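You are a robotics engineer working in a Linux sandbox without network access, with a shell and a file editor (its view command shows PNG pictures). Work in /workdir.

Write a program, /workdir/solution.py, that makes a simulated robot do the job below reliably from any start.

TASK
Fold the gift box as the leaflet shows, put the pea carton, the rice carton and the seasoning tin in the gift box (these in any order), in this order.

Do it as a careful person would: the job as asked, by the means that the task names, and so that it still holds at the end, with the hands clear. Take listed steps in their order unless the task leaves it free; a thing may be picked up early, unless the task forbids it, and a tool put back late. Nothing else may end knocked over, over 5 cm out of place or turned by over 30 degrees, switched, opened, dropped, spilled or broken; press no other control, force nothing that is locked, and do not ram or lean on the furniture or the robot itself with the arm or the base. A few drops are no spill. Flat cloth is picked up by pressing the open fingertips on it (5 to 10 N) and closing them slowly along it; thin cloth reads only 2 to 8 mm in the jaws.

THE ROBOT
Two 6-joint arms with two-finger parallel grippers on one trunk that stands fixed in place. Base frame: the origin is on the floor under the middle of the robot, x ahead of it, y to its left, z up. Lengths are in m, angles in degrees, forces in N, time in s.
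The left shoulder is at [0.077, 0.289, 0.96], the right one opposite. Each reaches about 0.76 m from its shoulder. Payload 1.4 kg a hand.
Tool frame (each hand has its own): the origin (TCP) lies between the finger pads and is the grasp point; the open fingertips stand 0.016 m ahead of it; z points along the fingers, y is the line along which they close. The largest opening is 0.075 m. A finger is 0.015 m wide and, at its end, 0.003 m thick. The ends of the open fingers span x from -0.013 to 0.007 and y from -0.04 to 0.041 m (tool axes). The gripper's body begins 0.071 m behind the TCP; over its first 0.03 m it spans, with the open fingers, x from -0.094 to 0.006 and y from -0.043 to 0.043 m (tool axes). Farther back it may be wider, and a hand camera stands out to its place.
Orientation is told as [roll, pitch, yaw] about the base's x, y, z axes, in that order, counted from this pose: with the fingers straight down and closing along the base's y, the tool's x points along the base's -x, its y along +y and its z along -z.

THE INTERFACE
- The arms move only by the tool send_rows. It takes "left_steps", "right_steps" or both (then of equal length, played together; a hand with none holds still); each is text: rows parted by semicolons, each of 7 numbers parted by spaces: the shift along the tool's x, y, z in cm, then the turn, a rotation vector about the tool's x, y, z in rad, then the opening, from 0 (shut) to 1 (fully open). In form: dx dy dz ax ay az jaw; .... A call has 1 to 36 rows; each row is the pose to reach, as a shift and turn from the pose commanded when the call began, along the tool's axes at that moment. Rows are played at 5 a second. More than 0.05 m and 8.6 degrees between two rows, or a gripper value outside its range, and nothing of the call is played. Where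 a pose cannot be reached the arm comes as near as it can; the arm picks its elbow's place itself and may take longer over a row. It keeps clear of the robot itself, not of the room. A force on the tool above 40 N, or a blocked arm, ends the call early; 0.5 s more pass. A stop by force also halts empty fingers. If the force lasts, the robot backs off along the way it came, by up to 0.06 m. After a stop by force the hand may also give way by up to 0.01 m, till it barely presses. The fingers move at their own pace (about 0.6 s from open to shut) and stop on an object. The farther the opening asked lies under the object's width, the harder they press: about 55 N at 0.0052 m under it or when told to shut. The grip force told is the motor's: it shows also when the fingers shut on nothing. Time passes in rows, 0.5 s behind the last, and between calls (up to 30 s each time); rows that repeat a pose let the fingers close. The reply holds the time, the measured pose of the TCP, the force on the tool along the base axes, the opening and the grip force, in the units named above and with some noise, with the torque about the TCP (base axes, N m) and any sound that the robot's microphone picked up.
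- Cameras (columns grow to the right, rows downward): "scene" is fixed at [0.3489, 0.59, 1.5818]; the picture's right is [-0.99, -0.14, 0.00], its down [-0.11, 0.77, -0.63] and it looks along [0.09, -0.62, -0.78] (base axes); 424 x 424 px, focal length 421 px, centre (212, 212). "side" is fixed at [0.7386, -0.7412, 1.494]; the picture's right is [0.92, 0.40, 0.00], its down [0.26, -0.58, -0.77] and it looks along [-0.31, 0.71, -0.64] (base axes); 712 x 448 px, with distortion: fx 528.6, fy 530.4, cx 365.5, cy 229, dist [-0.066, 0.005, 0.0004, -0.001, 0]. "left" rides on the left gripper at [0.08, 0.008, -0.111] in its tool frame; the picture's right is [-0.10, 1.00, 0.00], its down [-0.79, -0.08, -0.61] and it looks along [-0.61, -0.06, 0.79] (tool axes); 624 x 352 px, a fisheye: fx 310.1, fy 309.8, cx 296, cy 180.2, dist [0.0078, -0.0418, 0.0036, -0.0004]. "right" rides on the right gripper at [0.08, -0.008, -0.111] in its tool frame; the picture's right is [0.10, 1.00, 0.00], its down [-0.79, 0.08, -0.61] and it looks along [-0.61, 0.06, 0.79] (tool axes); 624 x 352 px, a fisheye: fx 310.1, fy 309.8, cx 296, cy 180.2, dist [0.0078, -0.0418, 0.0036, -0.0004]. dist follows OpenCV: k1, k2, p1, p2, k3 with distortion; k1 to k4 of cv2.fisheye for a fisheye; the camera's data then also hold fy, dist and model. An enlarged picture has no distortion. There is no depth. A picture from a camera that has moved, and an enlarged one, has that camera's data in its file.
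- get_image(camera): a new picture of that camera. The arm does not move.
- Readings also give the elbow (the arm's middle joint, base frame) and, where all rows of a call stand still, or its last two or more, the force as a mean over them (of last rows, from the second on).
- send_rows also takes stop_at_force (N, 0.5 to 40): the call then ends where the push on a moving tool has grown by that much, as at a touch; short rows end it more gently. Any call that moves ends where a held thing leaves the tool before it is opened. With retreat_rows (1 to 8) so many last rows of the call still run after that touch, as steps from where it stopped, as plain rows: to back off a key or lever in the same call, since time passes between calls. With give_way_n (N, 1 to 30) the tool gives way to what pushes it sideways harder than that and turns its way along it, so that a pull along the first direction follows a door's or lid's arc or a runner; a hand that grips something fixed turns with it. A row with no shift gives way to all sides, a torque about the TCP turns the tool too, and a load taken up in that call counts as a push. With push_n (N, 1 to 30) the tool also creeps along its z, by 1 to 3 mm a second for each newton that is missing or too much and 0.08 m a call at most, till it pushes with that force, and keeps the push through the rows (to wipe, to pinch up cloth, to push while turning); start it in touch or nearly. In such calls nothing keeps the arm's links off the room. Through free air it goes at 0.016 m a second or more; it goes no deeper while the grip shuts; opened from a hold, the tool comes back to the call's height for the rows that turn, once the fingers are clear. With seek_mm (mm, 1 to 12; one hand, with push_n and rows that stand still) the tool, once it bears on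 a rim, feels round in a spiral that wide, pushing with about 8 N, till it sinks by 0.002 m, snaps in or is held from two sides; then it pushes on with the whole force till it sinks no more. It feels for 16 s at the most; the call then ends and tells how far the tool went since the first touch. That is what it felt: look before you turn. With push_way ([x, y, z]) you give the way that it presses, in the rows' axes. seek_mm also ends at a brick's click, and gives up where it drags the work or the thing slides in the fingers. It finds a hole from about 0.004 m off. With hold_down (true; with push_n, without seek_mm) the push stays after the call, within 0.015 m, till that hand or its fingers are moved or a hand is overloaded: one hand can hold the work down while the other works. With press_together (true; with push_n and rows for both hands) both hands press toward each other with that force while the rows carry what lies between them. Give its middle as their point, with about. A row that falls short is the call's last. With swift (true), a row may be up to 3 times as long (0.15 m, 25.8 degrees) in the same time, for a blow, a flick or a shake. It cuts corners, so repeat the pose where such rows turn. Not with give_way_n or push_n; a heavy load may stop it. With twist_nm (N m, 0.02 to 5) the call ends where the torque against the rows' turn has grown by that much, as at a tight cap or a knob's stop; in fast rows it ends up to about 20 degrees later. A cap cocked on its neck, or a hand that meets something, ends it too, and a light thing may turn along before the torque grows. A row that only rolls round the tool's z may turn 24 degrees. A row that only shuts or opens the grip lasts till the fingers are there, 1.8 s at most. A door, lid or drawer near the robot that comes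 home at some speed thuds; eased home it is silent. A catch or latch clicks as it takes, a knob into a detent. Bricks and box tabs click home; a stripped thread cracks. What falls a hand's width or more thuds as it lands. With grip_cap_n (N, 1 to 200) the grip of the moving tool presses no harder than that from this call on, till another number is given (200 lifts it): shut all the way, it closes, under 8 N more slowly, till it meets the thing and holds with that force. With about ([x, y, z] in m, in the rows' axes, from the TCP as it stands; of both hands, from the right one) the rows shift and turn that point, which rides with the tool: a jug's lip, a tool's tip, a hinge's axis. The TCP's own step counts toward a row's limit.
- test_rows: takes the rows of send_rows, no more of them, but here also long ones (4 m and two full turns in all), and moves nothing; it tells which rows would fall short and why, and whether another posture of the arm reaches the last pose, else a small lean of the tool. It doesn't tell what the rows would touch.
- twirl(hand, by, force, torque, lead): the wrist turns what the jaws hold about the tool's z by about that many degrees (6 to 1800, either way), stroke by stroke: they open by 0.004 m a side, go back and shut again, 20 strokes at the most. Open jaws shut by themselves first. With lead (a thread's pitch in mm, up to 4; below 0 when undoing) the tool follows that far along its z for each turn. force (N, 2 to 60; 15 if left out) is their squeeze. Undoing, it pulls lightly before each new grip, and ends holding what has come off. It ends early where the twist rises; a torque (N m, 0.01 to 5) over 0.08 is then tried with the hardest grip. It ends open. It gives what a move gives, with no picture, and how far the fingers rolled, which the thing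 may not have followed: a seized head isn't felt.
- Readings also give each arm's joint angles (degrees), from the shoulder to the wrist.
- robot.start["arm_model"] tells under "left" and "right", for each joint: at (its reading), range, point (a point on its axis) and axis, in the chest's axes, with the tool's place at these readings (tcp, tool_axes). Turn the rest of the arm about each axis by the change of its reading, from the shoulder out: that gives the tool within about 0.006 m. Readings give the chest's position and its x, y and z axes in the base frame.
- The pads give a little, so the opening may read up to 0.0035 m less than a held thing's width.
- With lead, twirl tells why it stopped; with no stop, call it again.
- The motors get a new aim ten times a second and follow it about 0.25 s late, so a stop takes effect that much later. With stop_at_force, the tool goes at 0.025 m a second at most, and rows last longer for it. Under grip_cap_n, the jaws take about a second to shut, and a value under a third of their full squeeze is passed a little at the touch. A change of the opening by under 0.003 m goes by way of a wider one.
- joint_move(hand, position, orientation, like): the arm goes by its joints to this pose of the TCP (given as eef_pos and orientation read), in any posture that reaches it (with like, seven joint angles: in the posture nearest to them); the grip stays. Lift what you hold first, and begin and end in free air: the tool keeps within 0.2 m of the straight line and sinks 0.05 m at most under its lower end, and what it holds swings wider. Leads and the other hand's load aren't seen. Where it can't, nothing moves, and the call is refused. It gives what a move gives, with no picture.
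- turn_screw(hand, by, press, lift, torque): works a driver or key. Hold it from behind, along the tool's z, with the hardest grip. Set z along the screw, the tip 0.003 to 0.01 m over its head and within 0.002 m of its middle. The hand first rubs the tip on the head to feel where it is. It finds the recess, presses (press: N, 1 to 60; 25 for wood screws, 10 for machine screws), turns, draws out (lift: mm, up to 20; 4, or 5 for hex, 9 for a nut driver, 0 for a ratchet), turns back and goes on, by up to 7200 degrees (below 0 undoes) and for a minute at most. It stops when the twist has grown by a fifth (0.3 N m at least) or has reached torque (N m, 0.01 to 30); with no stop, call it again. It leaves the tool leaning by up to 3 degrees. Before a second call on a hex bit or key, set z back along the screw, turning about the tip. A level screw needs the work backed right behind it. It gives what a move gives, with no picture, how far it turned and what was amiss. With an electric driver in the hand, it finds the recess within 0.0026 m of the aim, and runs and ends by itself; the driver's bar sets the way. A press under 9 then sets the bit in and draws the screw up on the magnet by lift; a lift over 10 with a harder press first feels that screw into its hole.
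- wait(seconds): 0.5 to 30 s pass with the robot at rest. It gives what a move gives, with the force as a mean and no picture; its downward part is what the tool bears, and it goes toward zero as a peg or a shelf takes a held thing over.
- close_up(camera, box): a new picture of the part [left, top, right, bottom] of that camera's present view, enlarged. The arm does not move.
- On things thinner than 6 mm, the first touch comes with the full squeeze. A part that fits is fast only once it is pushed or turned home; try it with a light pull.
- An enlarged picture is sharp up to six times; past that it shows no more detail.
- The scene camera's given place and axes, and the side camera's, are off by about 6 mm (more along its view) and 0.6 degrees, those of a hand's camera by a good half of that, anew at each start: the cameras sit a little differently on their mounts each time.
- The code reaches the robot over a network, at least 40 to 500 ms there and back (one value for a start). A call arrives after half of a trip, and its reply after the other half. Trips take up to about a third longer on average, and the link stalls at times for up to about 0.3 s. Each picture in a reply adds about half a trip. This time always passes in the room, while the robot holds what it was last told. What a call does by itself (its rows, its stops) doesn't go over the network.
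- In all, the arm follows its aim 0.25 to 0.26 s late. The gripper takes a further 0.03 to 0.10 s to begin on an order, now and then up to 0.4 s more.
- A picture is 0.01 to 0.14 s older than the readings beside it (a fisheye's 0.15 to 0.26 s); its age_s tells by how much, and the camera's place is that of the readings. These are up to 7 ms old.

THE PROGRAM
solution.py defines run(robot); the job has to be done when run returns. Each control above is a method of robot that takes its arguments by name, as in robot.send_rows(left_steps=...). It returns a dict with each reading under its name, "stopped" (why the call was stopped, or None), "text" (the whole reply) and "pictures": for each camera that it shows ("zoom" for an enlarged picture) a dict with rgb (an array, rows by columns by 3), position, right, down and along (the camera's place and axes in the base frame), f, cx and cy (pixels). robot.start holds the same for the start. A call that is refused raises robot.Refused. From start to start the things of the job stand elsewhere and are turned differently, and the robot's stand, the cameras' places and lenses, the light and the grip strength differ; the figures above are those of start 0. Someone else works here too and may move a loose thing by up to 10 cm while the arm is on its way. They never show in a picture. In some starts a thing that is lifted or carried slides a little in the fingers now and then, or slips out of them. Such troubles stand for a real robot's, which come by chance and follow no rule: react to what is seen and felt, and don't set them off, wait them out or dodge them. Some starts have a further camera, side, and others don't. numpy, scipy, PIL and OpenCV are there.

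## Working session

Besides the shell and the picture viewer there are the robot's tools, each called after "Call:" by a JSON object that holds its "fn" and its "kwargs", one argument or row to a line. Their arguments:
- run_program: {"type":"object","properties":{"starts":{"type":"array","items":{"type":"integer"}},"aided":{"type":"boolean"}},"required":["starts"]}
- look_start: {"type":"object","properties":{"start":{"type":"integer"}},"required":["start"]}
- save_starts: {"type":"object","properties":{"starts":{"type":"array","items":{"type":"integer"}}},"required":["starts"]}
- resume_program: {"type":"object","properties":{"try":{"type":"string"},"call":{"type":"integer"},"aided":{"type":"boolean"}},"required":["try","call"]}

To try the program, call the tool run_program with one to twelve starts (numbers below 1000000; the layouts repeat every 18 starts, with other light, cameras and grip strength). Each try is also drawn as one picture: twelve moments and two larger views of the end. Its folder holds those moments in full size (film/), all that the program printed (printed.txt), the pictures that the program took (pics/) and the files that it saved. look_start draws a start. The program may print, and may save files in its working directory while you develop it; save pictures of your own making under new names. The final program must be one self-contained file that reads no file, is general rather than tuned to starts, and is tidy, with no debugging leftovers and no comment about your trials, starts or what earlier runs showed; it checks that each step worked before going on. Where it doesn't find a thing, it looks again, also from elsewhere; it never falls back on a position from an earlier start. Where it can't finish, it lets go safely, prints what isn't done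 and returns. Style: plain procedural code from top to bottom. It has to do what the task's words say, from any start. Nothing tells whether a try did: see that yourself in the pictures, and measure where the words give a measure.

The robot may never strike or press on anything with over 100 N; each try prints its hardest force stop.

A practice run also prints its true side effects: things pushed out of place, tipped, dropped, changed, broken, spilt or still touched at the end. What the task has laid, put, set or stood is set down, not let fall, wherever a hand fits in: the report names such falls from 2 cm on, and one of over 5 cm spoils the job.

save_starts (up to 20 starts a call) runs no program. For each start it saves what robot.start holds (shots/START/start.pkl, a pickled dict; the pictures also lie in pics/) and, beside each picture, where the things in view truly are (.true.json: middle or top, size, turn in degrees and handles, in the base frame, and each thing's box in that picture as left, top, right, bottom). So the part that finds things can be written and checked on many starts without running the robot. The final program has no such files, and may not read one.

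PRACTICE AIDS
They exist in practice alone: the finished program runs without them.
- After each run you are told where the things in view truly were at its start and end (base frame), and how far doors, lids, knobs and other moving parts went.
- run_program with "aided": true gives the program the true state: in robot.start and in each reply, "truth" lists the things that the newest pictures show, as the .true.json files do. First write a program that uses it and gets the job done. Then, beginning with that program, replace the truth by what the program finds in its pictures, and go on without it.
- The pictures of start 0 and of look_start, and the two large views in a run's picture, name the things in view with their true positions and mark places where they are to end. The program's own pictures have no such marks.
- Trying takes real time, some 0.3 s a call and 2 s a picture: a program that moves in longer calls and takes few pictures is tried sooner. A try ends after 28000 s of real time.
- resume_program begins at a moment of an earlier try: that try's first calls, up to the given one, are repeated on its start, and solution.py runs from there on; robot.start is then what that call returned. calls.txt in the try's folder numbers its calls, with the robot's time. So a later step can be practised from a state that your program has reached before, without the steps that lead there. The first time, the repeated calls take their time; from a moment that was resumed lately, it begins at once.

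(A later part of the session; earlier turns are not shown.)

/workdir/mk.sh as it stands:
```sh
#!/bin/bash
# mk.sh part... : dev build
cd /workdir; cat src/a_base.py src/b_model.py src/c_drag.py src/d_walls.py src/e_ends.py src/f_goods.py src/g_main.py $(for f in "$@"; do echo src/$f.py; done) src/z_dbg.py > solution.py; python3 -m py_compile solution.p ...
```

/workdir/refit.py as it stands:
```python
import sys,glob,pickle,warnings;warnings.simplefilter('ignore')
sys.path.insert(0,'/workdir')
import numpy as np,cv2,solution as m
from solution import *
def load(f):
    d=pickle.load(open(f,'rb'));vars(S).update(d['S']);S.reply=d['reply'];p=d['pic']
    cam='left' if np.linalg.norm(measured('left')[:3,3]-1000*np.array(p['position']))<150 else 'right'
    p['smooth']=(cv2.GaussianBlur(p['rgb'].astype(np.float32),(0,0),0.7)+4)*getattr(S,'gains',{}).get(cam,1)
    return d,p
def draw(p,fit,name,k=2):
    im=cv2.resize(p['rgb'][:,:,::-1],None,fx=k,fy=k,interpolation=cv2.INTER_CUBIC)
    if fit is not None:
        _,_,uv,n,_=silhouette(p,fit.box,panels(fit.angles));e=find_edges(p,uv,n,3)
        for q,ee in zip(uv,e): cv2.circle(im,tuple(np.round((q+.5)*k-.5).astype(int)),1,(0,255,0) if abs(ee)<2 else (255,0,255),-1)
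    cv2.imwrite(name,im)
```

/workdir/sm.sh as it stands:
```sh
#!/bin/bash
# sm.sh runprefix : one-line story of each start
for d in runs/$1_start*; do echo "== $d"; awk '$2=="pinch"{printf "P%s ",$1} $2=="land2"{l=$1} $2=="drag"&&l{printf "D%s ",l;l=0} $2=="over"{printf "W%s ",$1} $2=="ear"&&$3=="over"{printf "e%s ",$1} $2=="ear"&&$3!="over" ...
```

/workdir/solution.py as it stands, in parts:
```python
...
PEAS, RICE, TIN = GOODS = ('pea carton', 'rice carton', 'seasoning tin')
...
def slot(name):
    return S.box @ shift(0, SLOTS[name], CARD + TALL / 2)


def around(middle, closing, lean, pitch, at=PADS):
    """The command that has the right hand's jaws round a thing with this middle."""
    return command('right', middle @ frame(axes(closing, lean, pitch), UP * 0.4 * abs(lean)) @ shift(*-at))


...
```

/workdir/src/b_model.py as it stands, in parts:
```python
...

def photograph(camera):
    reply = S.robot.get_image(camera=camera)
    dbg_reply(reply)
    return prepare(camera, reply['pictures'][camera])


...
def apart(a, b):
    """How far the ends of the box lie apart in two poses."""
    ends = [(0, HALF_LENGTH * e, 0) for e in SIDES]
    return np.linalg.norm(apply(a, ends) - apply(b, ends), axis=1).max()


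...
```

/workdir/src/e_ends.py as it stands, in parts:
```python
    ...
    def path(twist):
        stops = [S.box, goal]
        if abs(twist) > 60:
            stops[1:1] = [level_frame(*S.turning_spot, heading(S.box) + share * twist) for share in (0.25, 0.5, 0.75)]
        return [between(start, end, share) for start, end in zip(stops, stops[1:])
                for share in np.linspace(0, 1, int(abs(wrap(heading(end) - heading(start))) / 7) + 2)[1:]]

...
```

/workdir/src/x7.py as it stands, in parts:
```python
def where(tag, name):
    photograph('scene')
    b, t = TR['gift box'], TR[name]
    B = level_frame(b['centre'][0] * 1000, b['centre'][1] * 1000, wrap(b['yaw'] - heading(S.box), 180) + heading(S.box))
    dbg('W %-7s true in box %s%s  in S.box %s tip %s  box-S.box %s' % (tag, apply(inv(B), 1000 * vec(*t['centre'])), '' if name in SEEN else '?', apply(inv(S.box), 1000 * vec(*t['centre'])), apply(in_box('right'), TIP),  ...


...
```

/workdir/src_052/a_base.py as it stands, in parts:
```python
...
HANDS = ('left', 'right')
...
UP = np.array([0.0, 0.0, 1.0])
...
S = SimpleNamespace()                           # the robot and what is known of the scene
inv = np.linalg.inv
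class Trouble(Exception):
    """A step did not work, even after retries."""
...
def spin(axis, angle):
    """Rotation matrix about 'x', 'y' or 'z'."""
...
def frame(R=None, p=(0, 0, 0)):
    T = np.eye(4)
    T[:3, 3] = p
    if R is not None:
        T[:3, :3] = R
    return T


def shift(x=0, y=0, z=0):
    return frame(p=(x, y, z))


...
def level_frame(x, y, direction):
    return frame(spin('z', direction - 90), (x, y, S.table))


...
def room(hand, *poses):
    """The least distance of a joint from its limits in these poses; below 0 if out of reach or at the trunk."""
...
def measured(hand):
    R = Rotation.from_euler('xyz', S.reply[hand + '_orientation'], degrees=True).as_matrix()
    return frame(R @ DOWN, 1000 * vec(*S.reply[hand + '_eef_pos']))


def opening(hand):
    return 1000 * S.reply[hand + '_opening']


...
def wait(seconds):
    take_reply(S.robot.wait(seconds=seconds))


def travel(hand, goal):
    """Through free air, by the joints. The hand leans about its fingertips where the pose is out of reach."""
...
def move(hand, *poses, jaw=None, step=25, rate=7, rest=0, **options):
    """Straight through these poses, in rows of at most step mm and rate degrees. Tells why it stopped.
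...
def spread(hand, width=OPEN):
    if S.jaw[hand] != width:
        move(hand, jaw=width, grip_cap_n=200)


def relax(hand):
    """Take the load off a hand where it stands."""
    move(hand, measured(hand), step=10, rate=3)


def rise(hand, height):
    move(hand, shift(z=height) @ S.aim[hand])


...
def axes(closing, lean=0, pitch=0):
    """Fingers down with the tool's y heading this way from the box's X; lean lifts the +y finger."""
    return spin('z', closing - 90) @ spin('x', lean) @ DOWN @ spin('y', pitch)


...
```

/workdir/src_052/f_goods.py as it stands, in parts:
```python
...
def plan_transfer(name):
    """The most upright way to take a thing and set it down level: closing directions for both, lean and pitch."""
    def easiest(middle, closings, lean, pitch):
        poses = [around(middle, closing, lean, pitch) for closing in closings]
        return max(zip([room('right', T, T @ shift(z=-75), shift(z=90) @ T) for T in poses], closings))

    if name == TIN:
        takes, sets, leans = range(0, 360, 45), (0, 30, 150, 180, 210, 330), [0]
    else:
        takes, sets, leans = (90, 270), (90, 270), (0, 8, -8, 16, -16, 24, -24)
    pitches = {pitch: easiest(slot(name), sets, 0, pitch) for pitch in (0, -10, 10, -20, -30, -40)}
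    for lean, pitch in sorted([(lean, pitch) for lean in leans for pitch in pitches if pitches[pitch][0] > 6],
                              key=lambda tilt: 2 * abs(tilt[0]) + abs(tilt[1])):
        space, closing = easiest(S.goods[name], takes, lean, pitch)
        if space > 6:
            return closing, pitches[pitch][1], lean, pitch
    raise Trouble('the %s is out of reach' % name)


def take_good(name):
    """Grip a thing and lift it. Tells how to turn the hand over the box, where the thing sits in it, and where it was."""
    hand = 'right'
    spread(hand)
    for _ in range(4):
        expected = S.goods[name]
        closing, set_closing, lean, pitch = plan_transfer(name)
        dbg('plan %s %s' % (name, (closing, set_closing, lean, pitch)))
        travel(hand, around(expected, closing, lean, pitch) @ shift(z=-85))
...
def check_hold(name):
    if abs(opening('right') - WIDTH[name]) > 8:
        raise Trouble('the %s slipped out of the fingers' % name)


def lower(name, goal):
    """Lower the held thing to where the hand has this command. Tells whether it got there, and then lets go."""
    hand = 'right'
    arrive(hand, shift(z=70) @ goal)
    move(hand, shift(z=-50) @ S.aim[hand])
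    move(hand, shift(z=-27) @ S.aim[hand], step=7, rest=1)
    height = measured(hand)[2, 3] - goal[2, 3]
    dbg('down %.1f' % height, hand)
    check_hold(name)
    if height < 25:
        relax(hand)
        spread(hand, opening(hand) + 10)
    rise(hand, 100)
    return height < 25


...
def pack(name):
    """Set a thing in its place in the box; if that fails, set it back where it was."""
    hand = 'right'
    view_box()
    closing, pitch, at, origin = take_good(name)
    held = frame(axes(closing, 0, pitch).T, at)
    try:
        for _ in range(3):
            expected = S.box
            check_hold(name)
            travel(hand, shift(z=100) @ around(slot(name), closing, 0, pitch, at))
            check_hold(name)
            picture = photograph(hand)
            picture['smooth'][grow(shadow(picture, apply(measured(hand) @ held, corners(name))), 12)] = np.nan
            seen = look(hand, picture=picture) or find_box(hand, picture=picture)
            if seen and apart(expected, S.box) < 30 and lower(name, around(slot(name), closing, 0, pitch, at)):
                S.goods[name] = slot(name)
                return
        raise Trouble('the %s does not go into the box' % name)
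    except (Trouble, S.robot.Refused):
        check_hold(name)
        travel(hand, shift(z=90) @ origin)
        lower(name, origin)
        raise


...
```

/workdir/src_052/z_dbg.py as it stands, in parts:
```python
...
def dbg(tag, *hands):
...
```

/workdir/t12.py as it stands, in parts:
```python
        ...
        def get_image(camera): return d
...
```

View /workdir/v.png

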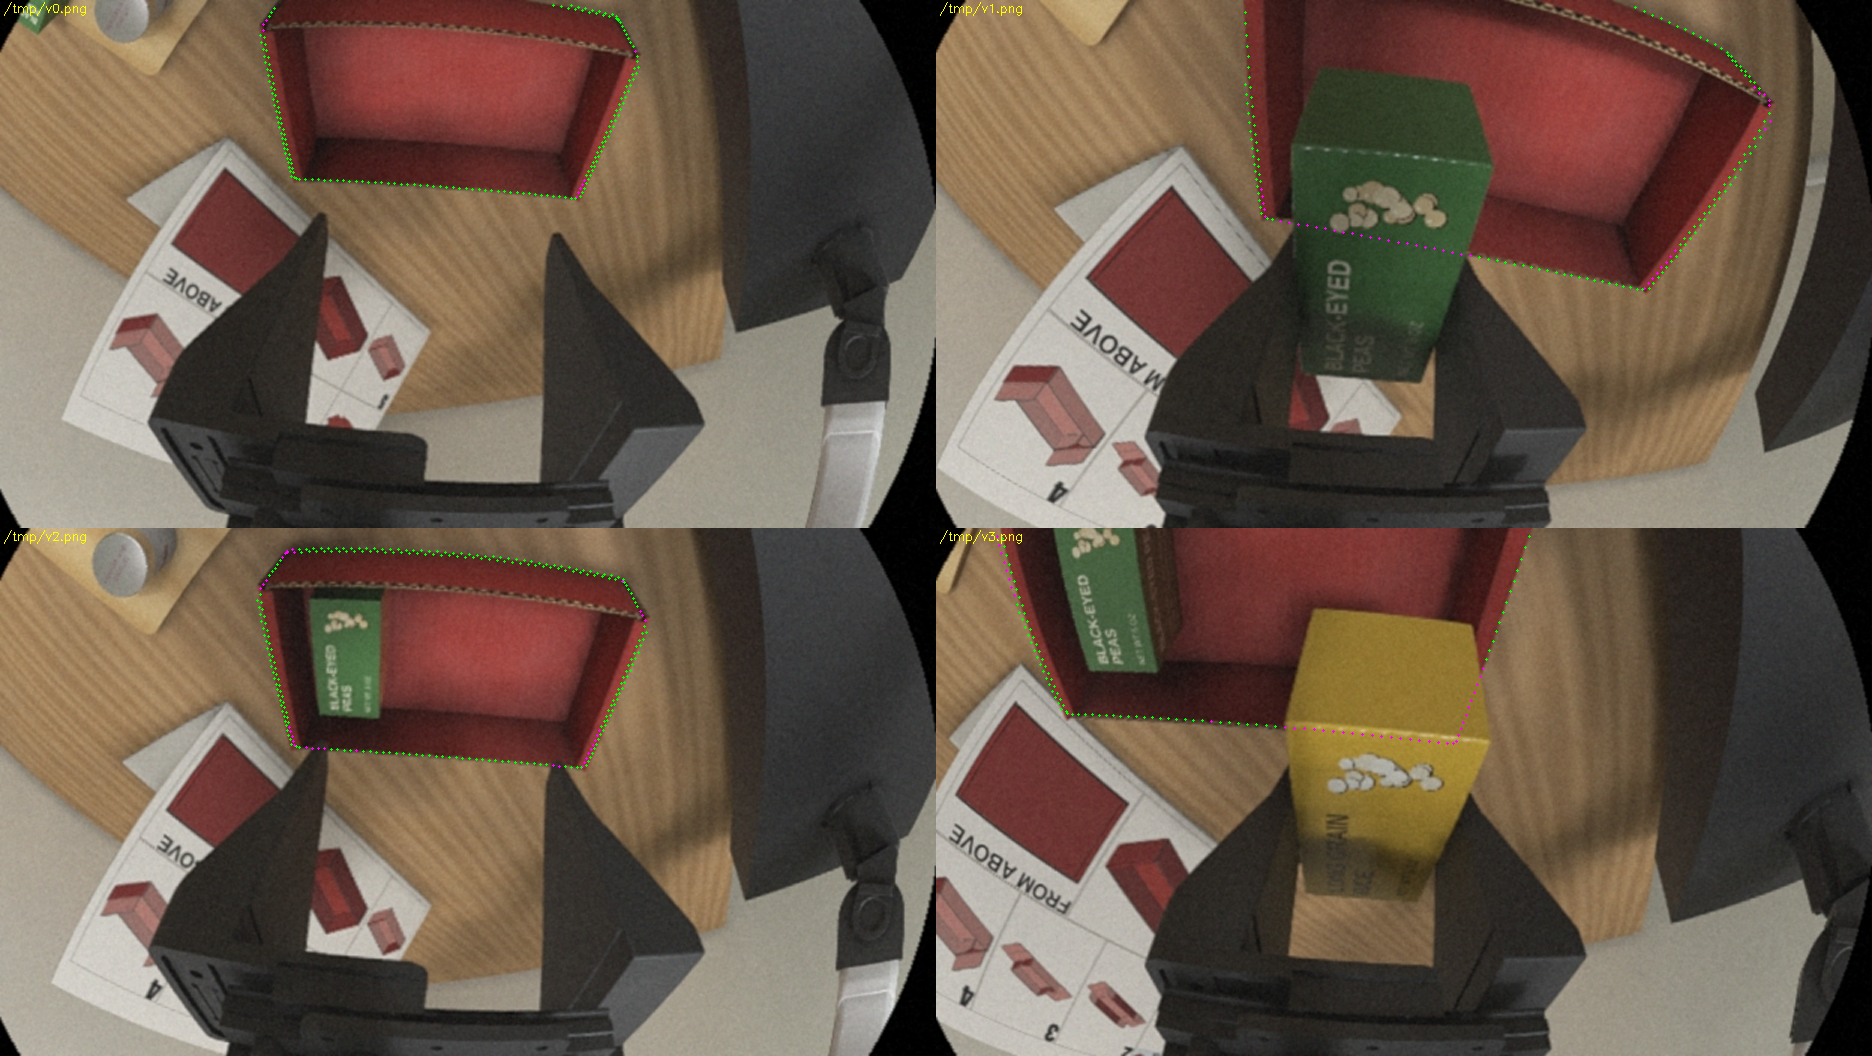

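```bash
cd /workdir && awk '$1>=641 && $1<=646.5 || $1>=664 && $1<=668.5' runs/057_start34/moves.txt | cut -c1-130; sed -n '408,416p' runs/057_start34/calls.txt | cut -c1-80; cat > /tmp/t.py <<'EOF'
import sys; sys.path.insert(0,'/workdir')
from refit import *
for n in (1,3,4,6,7,9):
    d,p=load('runs/057_start34/fit%03d.pkl'%n); f=d['fit']
    print(n, p.get('age_s'), 'cam', (inv(measured('right'))@p['pose'])[:3,3], 'fit tilt in box', S.box[:3,:3].T@np.degrees(np.cross(f.box[:3,2],UP)), 'sd', f.doubt[3:5], 'z', f.box[2,3]-740)
EOF
python3 /tmp/t.py
```

```text
642.4 r at [ 529.8 -195.4  856.9] rpy [  2.4  -7.6 101.2] aim-at [ 3.6  1.2 10.7] rot [ 0.4 -1.5  0. ] F [-5.2 -0.9 -2.2] M [0.02,
643.8 r at [384.4  73.9 877.9] rpy [ -9.  -12.7  58.1] aim-at [ 6.5 -4.2  3.4] rot [ 0.  -0.8 -1. ] F [-3.3 -4.  -1.3] M [0.05, -0
645.5 r at [397.7  67.  851.4] rpy [-1.3 -7.1 55.5] aim-at [ 2.3 -0.4  0.1] rot [0.1 0.  0.1] F [ 2.5  2.3 -1. ] M [-0.01, -0.04, 
646.4 r at [399.4  66.1 847.9] rpy [-1.3 -6.7 55.5] aim-at [2.5 0.1 3.7] rot [ 0.4 -0.2  0.2] F [-2.  -2.9 -2.1] M [0.03, -0.04, -
664.3 r at [ 449.6 -215.2  774.8] rpy [  1. -18. 101.] aim-at [-0.7  0.9 -1.3] rot [0.1 0.4 0.1] F [ 0.1 -0.1  0.3] M [-0.04, -0.0
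665.8 r at [ 445.1 -216.3  855. ] rpy [  2.5 -18.  100.6] aim-at [3.8 2.  8.5] rot [ 0.3 -1.   0. ] F [-0.1 -0.3 -2. ] M [0.01, -0
667.3 r at [297.4 139.8 883.9] rpy [ -0.3 -16.8  57.8] aim-at [5.8 0.5 4.9] rot [ 0.7 -0.8 -0.9] F [-2.1 -3.5 -2.9] M [0.06, 0.01,
408 644.4 s get_image
409 645.5 s send_rows
410 646.4 s send_rows
411 646.5 s get_image
412 647.7 s send_rows
413 647.8 s get_image
414 649.6 s send_rows
415 649.8 s get_image
416 650.7 s send_rows
1 0.196 cam [  85.5   -5.8 -112.7] fit tilt in box [ 1.2 -2.3  0. ] sd [0.6 0.5] z 3.6483628863146578
3 0.201 cam [  86.3   -9.  -112.8] fit tilt in box [ 1.2 -2.9  0. ] sd [0.5 0.6] z 5.41857232137545
4 0.188 cam [  88.3   -5.8 -111. ] fit tilt in box [ 0.7 -2.2  0. ] sd [0.5 0.5] z 12.421357674025671
6 0.183 cam [  85.    -7.4 -113. ] fit tilt in box [ 0.5 -1.3  0. ] sd [1.1 0.6] z 10.611491241140584
7 0.195 cam [  86.    -6.3 -112.8] fit tilt in box [ 0.2 -1.9  0. ] sd [0.7 0.7] z 4.294556298968246
9 0.179 cam [  85.6   -6.5 -112.3] fit tilt in box [ 0.2 -2.7  0. ] sd [1.4 1.1] z 6.829666055758025
```

```bash
cd /workdir && python3 - <<'EOF'
p='src/b_model.py'; s=open(p).read()
s=s.replace("""def photograph(camera):
    reply = S.robot.get_image(camera=camera)
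""","""def photograph(camera):
    if camera in HANDS:
        wait(0.6)       # a picture is older than its readings, so the arm has to stand still
    reply = S.robot.get_image(camera=camera)
""")
open(p,'w').write(s)
EOF
./mk.sh state x7
```

```text
(no output)
```

Call:
{"fn": "resume_program", "kwargs": {
  "try": "056_start34",
  "call": 396,
  "aided": true
}}

```text
start 34: the program ran to its end; ended at 713 s after 83 calls; force stops 0; side effects: none; picture: runs/058_start34/film.png
truly, at the start (base frame, m): gift box middle [0.3, 0.203, 0.741], turned -109.0 degrees; pea carton middle [0.536, -0.197, 0.772], turned -79.0 degrees; gift box inside top [0.304, 0.201, 0.743], turned -109.0 degrees; rice carton middle [0.453, -0.212, 0.772], turned -79.0 degrees; seasoning tin middle [0.474, -0.091, 0.772], turned -169.0 degrees; gift box back wall middle [0.391, 0.171, 0.741], turned to 0.0 degrees (shut 90.0, open 0.0); gift box front wall middle [0.21, 0.234, 0.741], turned to 0.0 degrees (shut 90.0, open 0.0); gift box right outer wall middle [0.254, 0.071, 0.741], turned to 0.0 degrees (shut 90.0, open 0.0); gift box right wall top middle [0.244, 0.042, 0.741], turned to 0.0 degrees (shut 90.0, open 0.0); gift box right back ear middle [0.343, 0.039, 0.741], turned to 0.0 degrees (shut 90.0, open 0.0); gift box right front ear middle [0.165, 0.101, 0.741], turned to 0.0 degrees (shut 90.0, open 0.0); gift box right inner wall middle [0.234, 0.015, 0.741], turned to 0.0 degrees (shut 90.0, open 0.0); gift box left outer wall middle [0.347, 0.335, 0.741], turned to 0.0 degrees (shut 90.0, open 0.0); gift box left back ear middle [0.436, 0.304, 0.741], turned to 0.0 degrees (shut 90.0, open 0.0); gift box left front ear middle [0.258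, 0.367, 0.741], turned to 0.0 degrees (shut 90.0, open 0.0); gift box left wall top middle [0.357, 0.363, 0.741], turned to 0.0 degrees (shut 90.0, open 0.0)
truly, at the end (base frame, m): gift box middle [0.343, 0.107, 0.741], turned 147.0 degrees; pea carton middle [0.393, 0.071, 0.765], turned -123.0 degrees; gift box inside top [0.341, 0.104, 0.743], turned 147.0 degrees; rice carton middle [0.288, 0.13, 0.765], turned -124.0 degrees; seasoning tin middle [0.344, 0.106, 0.765], turned 20.0 degrees; gift box back wall middle [0.306, 0.049, 0.768], turned to 89.4 degrees (shut 90.0, open 0.0); gift box front wall middle [0.38, 0.165, 0.768], turned to 90.6 degrees (shut 90.0, open 0.0); gift box left wall top middle [0.436, 0.047, 0.795], turned to 87.4 degrees (shut 90.0, open 0.0); gift box right wall top middle [0.25, 0.167, 0.795], turned to 87.9 degrees (shut 90.0, open 0.0); gift box left inner wall middle [0.433, 0.049, 0.769], turned to 91.8 degrees (shut 90.0, open 0.0); gift box left outer wall middle [0.439, 0.045, 0.768], turned to 89.5 degrees (shut 90.0, open 0.0); gift box right inner wall middle [0.254, 0.165, 0.769], turned to 91.3 degrees (shut 90.0, open 0.0); gift box right outer wall middle [0.248, 0.168, 0.768], turned to 89.5 degrees (shut 90.0, open 0.0); gift box right front ear middle [0.271, 0.199, 0.767], turned to 89.6 degrees (shut 90.0, open 0.0); maple board middle [0.486, -0.157, 0.745], turned -169.0 degrees; leaflet middle [0.651, 0.262, 0.873], turned -95.0 degrees
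truly, parts that move: gift box back wall turns from 90 (shut) to 0 (open) degrees: 0 at the start, 0 to 89.4 on the way, 89.4 at the end; gift box front wall turns from 90 (shut) to 0 (open) degrees: 0 at the start, 0 to 90.6 on the way, 90.6 at the end; gift box right outer wall turns from 90 (shut) to 0 (open) degrees: 0 at the start, 0 to 89.5 on the way, 89.5 at the end; gift box right wall top turns from 90 (shut) to 0 (open) degrees: 0 at the start, 0 to 87.9 on the way, 87.9 at the end; gift box right back ear turns from 90 (shut) to 0 (open) degrees: 0 at the start, 0 to 0 on the way, 0 at the end; gift box right front ear turns from 90 (shut) to 0 (open) degrees: 0 at the start, 0 to 89.6 on the way, 89.6 at the end; gift box right inner wall turns from 90 (shut) to 0 (open) degrees: 0 at the start, 0 to 91.3 on the way, 91.3 at the end; gift box left outer wall turns from 90 (shut) to 0 (open) degrees: 0 at the start, 0 to 89.5 on the way, 89.5 at the end
```

```bash
cd /workdir && grep -E " W (down|up) | fit|plan|lean|refus" runs/058_start34/log.txt | grep -v "| r tip" | sed -E 's/true in box/B/; s/in S.box/S/' | cut -c1-135
```

```text
 634 fit1 175/0.000 d[-3.4  8.8  0.6 -1.1  0.3  0.7] sd[2.  2.2 0.9] 
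 634 plan pea carton (90, 90, 0, -10)
 648 fit3 103/0.000 d[2.5 1.5 0.5 0.1 0.6 0.6] sd[1.2 1.1 1.1] 
 653 W down    B [ -3.  -61.5  26. ]  S [ -4.1 -55.5  26. ] tip [ -3.7 -58.1  14.9]  box-S.box [-1.9  6. ]
 658 W up      B [ -3.  -61.5  25. ]  S [ -4.1 -55.5  25. ] tip [ -3.7 -58.3 115.2]  box-S.box [-1.9  6. ]
 662 fit4 174/0.000 d[-1.6  3.5  1.  -1.  -0.  -0.3] sd[2.  2.  0.9] 
 662 plan rice carton (90, 90, 0, -20)
 675 fit6 81/0.000 d[-4.9 -4.2 -1.3  0.8 -1.  -0.2] sd[1.6 2.4 1.8] 
 680 W down    B [-7.6 59.4 31. ]  S [-6.6 60.3 31. ] tip [-0.3 58.9 16.8]  box-S.box [2.3 1. ]
 685 W up      B [-10.7  58.7  25. ]  S [-9.6 59.5 25. ] tip [ -2.9  57.2 112.2]  box-S.box [2.3 1. ]
 688 fit7 143/0.000 d[ 1.3 -3.1 -0.3  0.6  0.1  0.2] sd[2.5 3.  1. ] 
 688 plan seasoning tin (45, 180, 0, 0)
 702 fit9 38/0.000 d[ 2.1  1.9 -3.9  0.  -0.2  1.1] sd[12.7  8.5  0.7] 
 708 W down    B [-0.3 -1.4 25. ]  S [ 1.1  3.  25. ] tip [ 2.2 -3.6 16.4]  box-S.box [1.4 4.4]
 712 W up      B [-0.3 -1.4 25. ]  S [ 1.1  3.  25. ] tip [ -0.7  -3.2 111. ]  box-S.box [1.4 4.4]
```

```bash
cd /workdir && cat > /tmp/t.py <<'EOF'
import sys; sys.path.insert(0,'/workdir')
from refit import *
d,p=load('runs/058_start34/fit007.pkl')
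for x,y,h in ((350,70,145),(350,135,145),(410,70,145),(410,140,145),(350,200,145),(350,70,135),(350,70,155)):
    S.box=level_frame(x,y,h); out=[]
    for c in (0,180):
        r=[]
        for pitch in (10,0,-10,-20):
            T=around(slot(TIN),c,0,pitch); r.append('%3.0f/%3.0f'%(room('right',T,T@shift(z=-75),shift(z=90)@T), room('right',shift(z=100)@around(slot(TIN)@shift(*(75*axes(c)[:,0])),c,0,pitch))))
        out.append(' '.join(r))
    print(x,y,h,' | '.join(out))
EOF
python3 /tmp/t.py; grep -h "refused" runs/05[26]*/log.txt | cut -c1-100 | head -5
```

```text
350 70 145  11/ 13  12/ 11  13/  8  13/  4 |  14/ 15  13/ 11  12/  6  10/ -1
350 135 145 -99/-99 -99/-99 -99/-99 -99/-99 | -99/-99 -99/-99 -99/-99 -99/-99
410 70 145 -99/-99 -99/-99 -99/-99  -1/-99 |   3/-99  -2/-99 -99/-99 -99/-99
410 140 145 -99/-99 -99/-99 -99/-99 -99/-99 | -99/-99 -99/-99 -99/-99 -99/-99
350 200 145 -99/-99 -99/-99 -99/-99 -99/-99 | -99/-99 -99/-99 -99/-99 -99/-99
350 70 135  16/ 15  14/  9  11/  2   7/-11 |   8/ 12  12/ 13  14/ 12  16/ 10
350 70 155   4/ 11  10/ 13  15/  8  18/ -7 |  19/ 15  15/  9  10/ -1   4/-99
 647 refused right [410.7  67.3 881.7] [ -2.3   9.9 -63.7] room 9
 647 refused right [408.   67.3 881.8] [  6.7   5.4 -62.5] room 14
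 647 refused right [410.7  64.6 881.1] [  2.4  18.9 -62.6] room 19
```

```bash
cd /workdir && python3 - <<'EOF'
p='src/f_goods.py'; s=open(p).read()
a=s.index("    if name == TIN:\n        takes, sets, leans"); b=s.index("def take_good")
s=s[:a]+'''    if name == TIN:     # the fingers go down best across the box, clear of the cartons
        takes, square, skews, leans = range(0, 360, 45), 0, (0, 15, -15, 30, -30), [0]
    else:
        takes, square, skews, leans = (90, 270), 90, [0], (0, 8, -8, 16, -16, 24, -24)
    sets = {(skew, pitch): easiest(slot(name), (square + skew, square + skew + 180), 0, pitch)
            for skew in skews for pitch in (0, -10, 10, -20, 20, -30, -40)}
    for lean, skew, pitch in sorted([(lean, *way) for lean in leans for way in sets if sets[way][0] > 6],
                                    key=lambda way: np.abs(way) @ (2, 2, 1)):
        space, closing = easiest(S.goods[name], takes, lean, pitch)
        if space > 6:
            return closing, sets[skew, pitch][1], lean, pitch
    raise Trouble('the %s is out of reach' % name)


'''+s[b:]
s=s.replace("""    move(hand, shift(z=-27) @ S.aim[hand], step=7, rest=1)
    height = measured(hand)[2, 3] - goal[2, 3]
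    dbg('down %.1f' % height, hand)
    check_hold(name)
    if height < 25:
        relax(hand)
        spread(hand, opening(hand) + 10)
    rise(hand, 100)
    return height < 25
""","""    move(hand, shift(z=-32) @ S.aim[hand], step=7, rest=1)
    down = measured(hand)[2, 3] - goal[2, 3] < 14
    dbg('down %.1f' % (measured(hand)[2, 3] - goal[2, 3]), hand)
    check_hold(name)
    relax(hand)
    if down:
        spread(hand, opening(hand) + 10)
    rise(hand, 100)
    return down
""")
s=s.replace("""        for _ in range(3):
            expected = S.box
            check_hold(name)
            travel(hand, shift(z=100) @ around(slot(name), closing, 0, pitch, at))
""","""        for nudge in (0, 7, -7):
            expected = S.box
            toward_camera = axes(closing)[:, 0] * (75 if name == TIN else 35)
            check_hold(name)
            travel(hand, around(slot(name) @ shift(*toward_camera + UP * 100), closing, 0, pitch, at))
""")
s=s.replace("""            if seen and apart(expected, S.box) < 30 and lower(name, around(slot(name), closing, 0, pitch, at)):
""","""            goal = around(slot(name) @ shift(y=nudge * (name == TIN)), closing, 0, pitch, at)
            if seen and apart(expected, S.box) < 30 and lower(name, goal):
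""")
open(p,'w').write(s)
EOF
./mk.sh; cat > /tmp/t.py <<'EOF'
import sys,time; sys.path.insert(0,'/workdir')
from refit import *
d,p=load('runs/058_start34/fit007.pkl')
for x,y,h in ((350,70,145),(350,100,145),(350,135,145),(410,70,145),(410,140,145),(350,200,145)):
    S.box=level_frame(x,y,h); out=[]; t=time.time()
    for n in GOODS:
        S.goods[n]=frame(spin('z',20),(480,-200,772))
        try: out.append(plan_transfer(n))
        except Trouble: out.append(None)
    print(x,y,h,out,round(time.time()-t,1))
EOF
python3 /tmp/t.py; grep -h -E "edge|bench" runs/05[26]*/log.txt | paste - - | awk '{printf "%s/%s ", $3,$5}'; grep -h -A1 "carried" runs/05[26]*/log.txt | grep -o "box \[[^]]*\] h1[34][0-9]\|box \[[^]]*\] h-3[0-9]" | tr '\n' ' '
```

```text
350 70 145 [(90, 90, 0, -10), (90, 90, 0, -10), (180, 180, 0, 0)] 1.4
350 100 145 [(90, 90, 0, -10), (90, 90, 0, -10), (180, 195, 0, 0)] 1.5
350 135 145 [(90, 90, 0, -20), (90, 90, 0, -20), (180, -15, 0, 20)] 1.6
410 70 145 [(90, 90, 0, -20), (90, 90, 0, -10), (180, 195, 0, 10)] 1.5
410 140 145 [(90, 90, 0, -30), (90, 90, 0, -30), (45, 30, 0, -40)] 1.6
350 200 145 [(90, 90, 0, -30), (90, 90, 0, -30), (45, 150, 0, -40)] 1.8
175/630 235/660 285/720 190/600 290/715 235/715 280/720 230/630 140/635 235/695 145/560 200/645 285/720 145/635 140/560 180/630 135/540 190/640 235/665 135/580 box [347, 70, 746] h143 box [351, 128, 747] h148 box [409, 72, 742] h145 box [343, 80, 746] h146 box [345, 82, 742] h145 box [398, 113, 743] h144 box [353, 75, 746] h144 box [352, 142, 741] h147 box [404, 74, 741] h145 box [348, 76, 742] h143 box [343, 107, 747] h147 box [352, 66, 744] h144 box [348, 74, 742] h146 box [345, 130, 746] h142 box [348, 131, 747] h149 box [346, 76, 741] h144 
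```

```bash
cd /workdir && python3 - <<'EOF'
p='src/f_goods.py'; s=open(p).read()
s=s.replace("def lower(name, goal):","def lower(name, goal, margin=14):")
s=s.replace("down = measured(hand)[2, 3] - goal[2, 3] < 14","down = measured(hand)[2, 3] - goal[2, 3] < margin")
s=s.replace("        lower(name, origin)\n","        lower(name, origin, margin=60)\n")
open(p,'w').write(s)
EOF
cat > sm2.sh <<'EOF'
#!/bin/bash
./sm.sh $1 | sed -E "s/<heard: click, click'\]>/cc/g; s/<heard: click, click', 'stopped[^>]*>/cc<F>/g; s/<stopped (in row [0-9]+ )?\((left|right) hand\): the held[^>]*>/<left>/g; s/<stopped in row [0-9]+ \((left|right) hand\): the force[^>]*>/<F>/g; s/\| r tip.*//; s/packed \{[^},]*,[^},]*,[^}]*\}/OK/; s/([DPWCUGSe])[0-9]+/\1/g; s/ S / /g; s/== runs.[0-9]*_//" | tr -d '\n' | sed 's/start/\n/g' | cut -c1-600; echo
EOF
chmod +x sm2.sh; ./mk.sh
```

```text
(no output)
```

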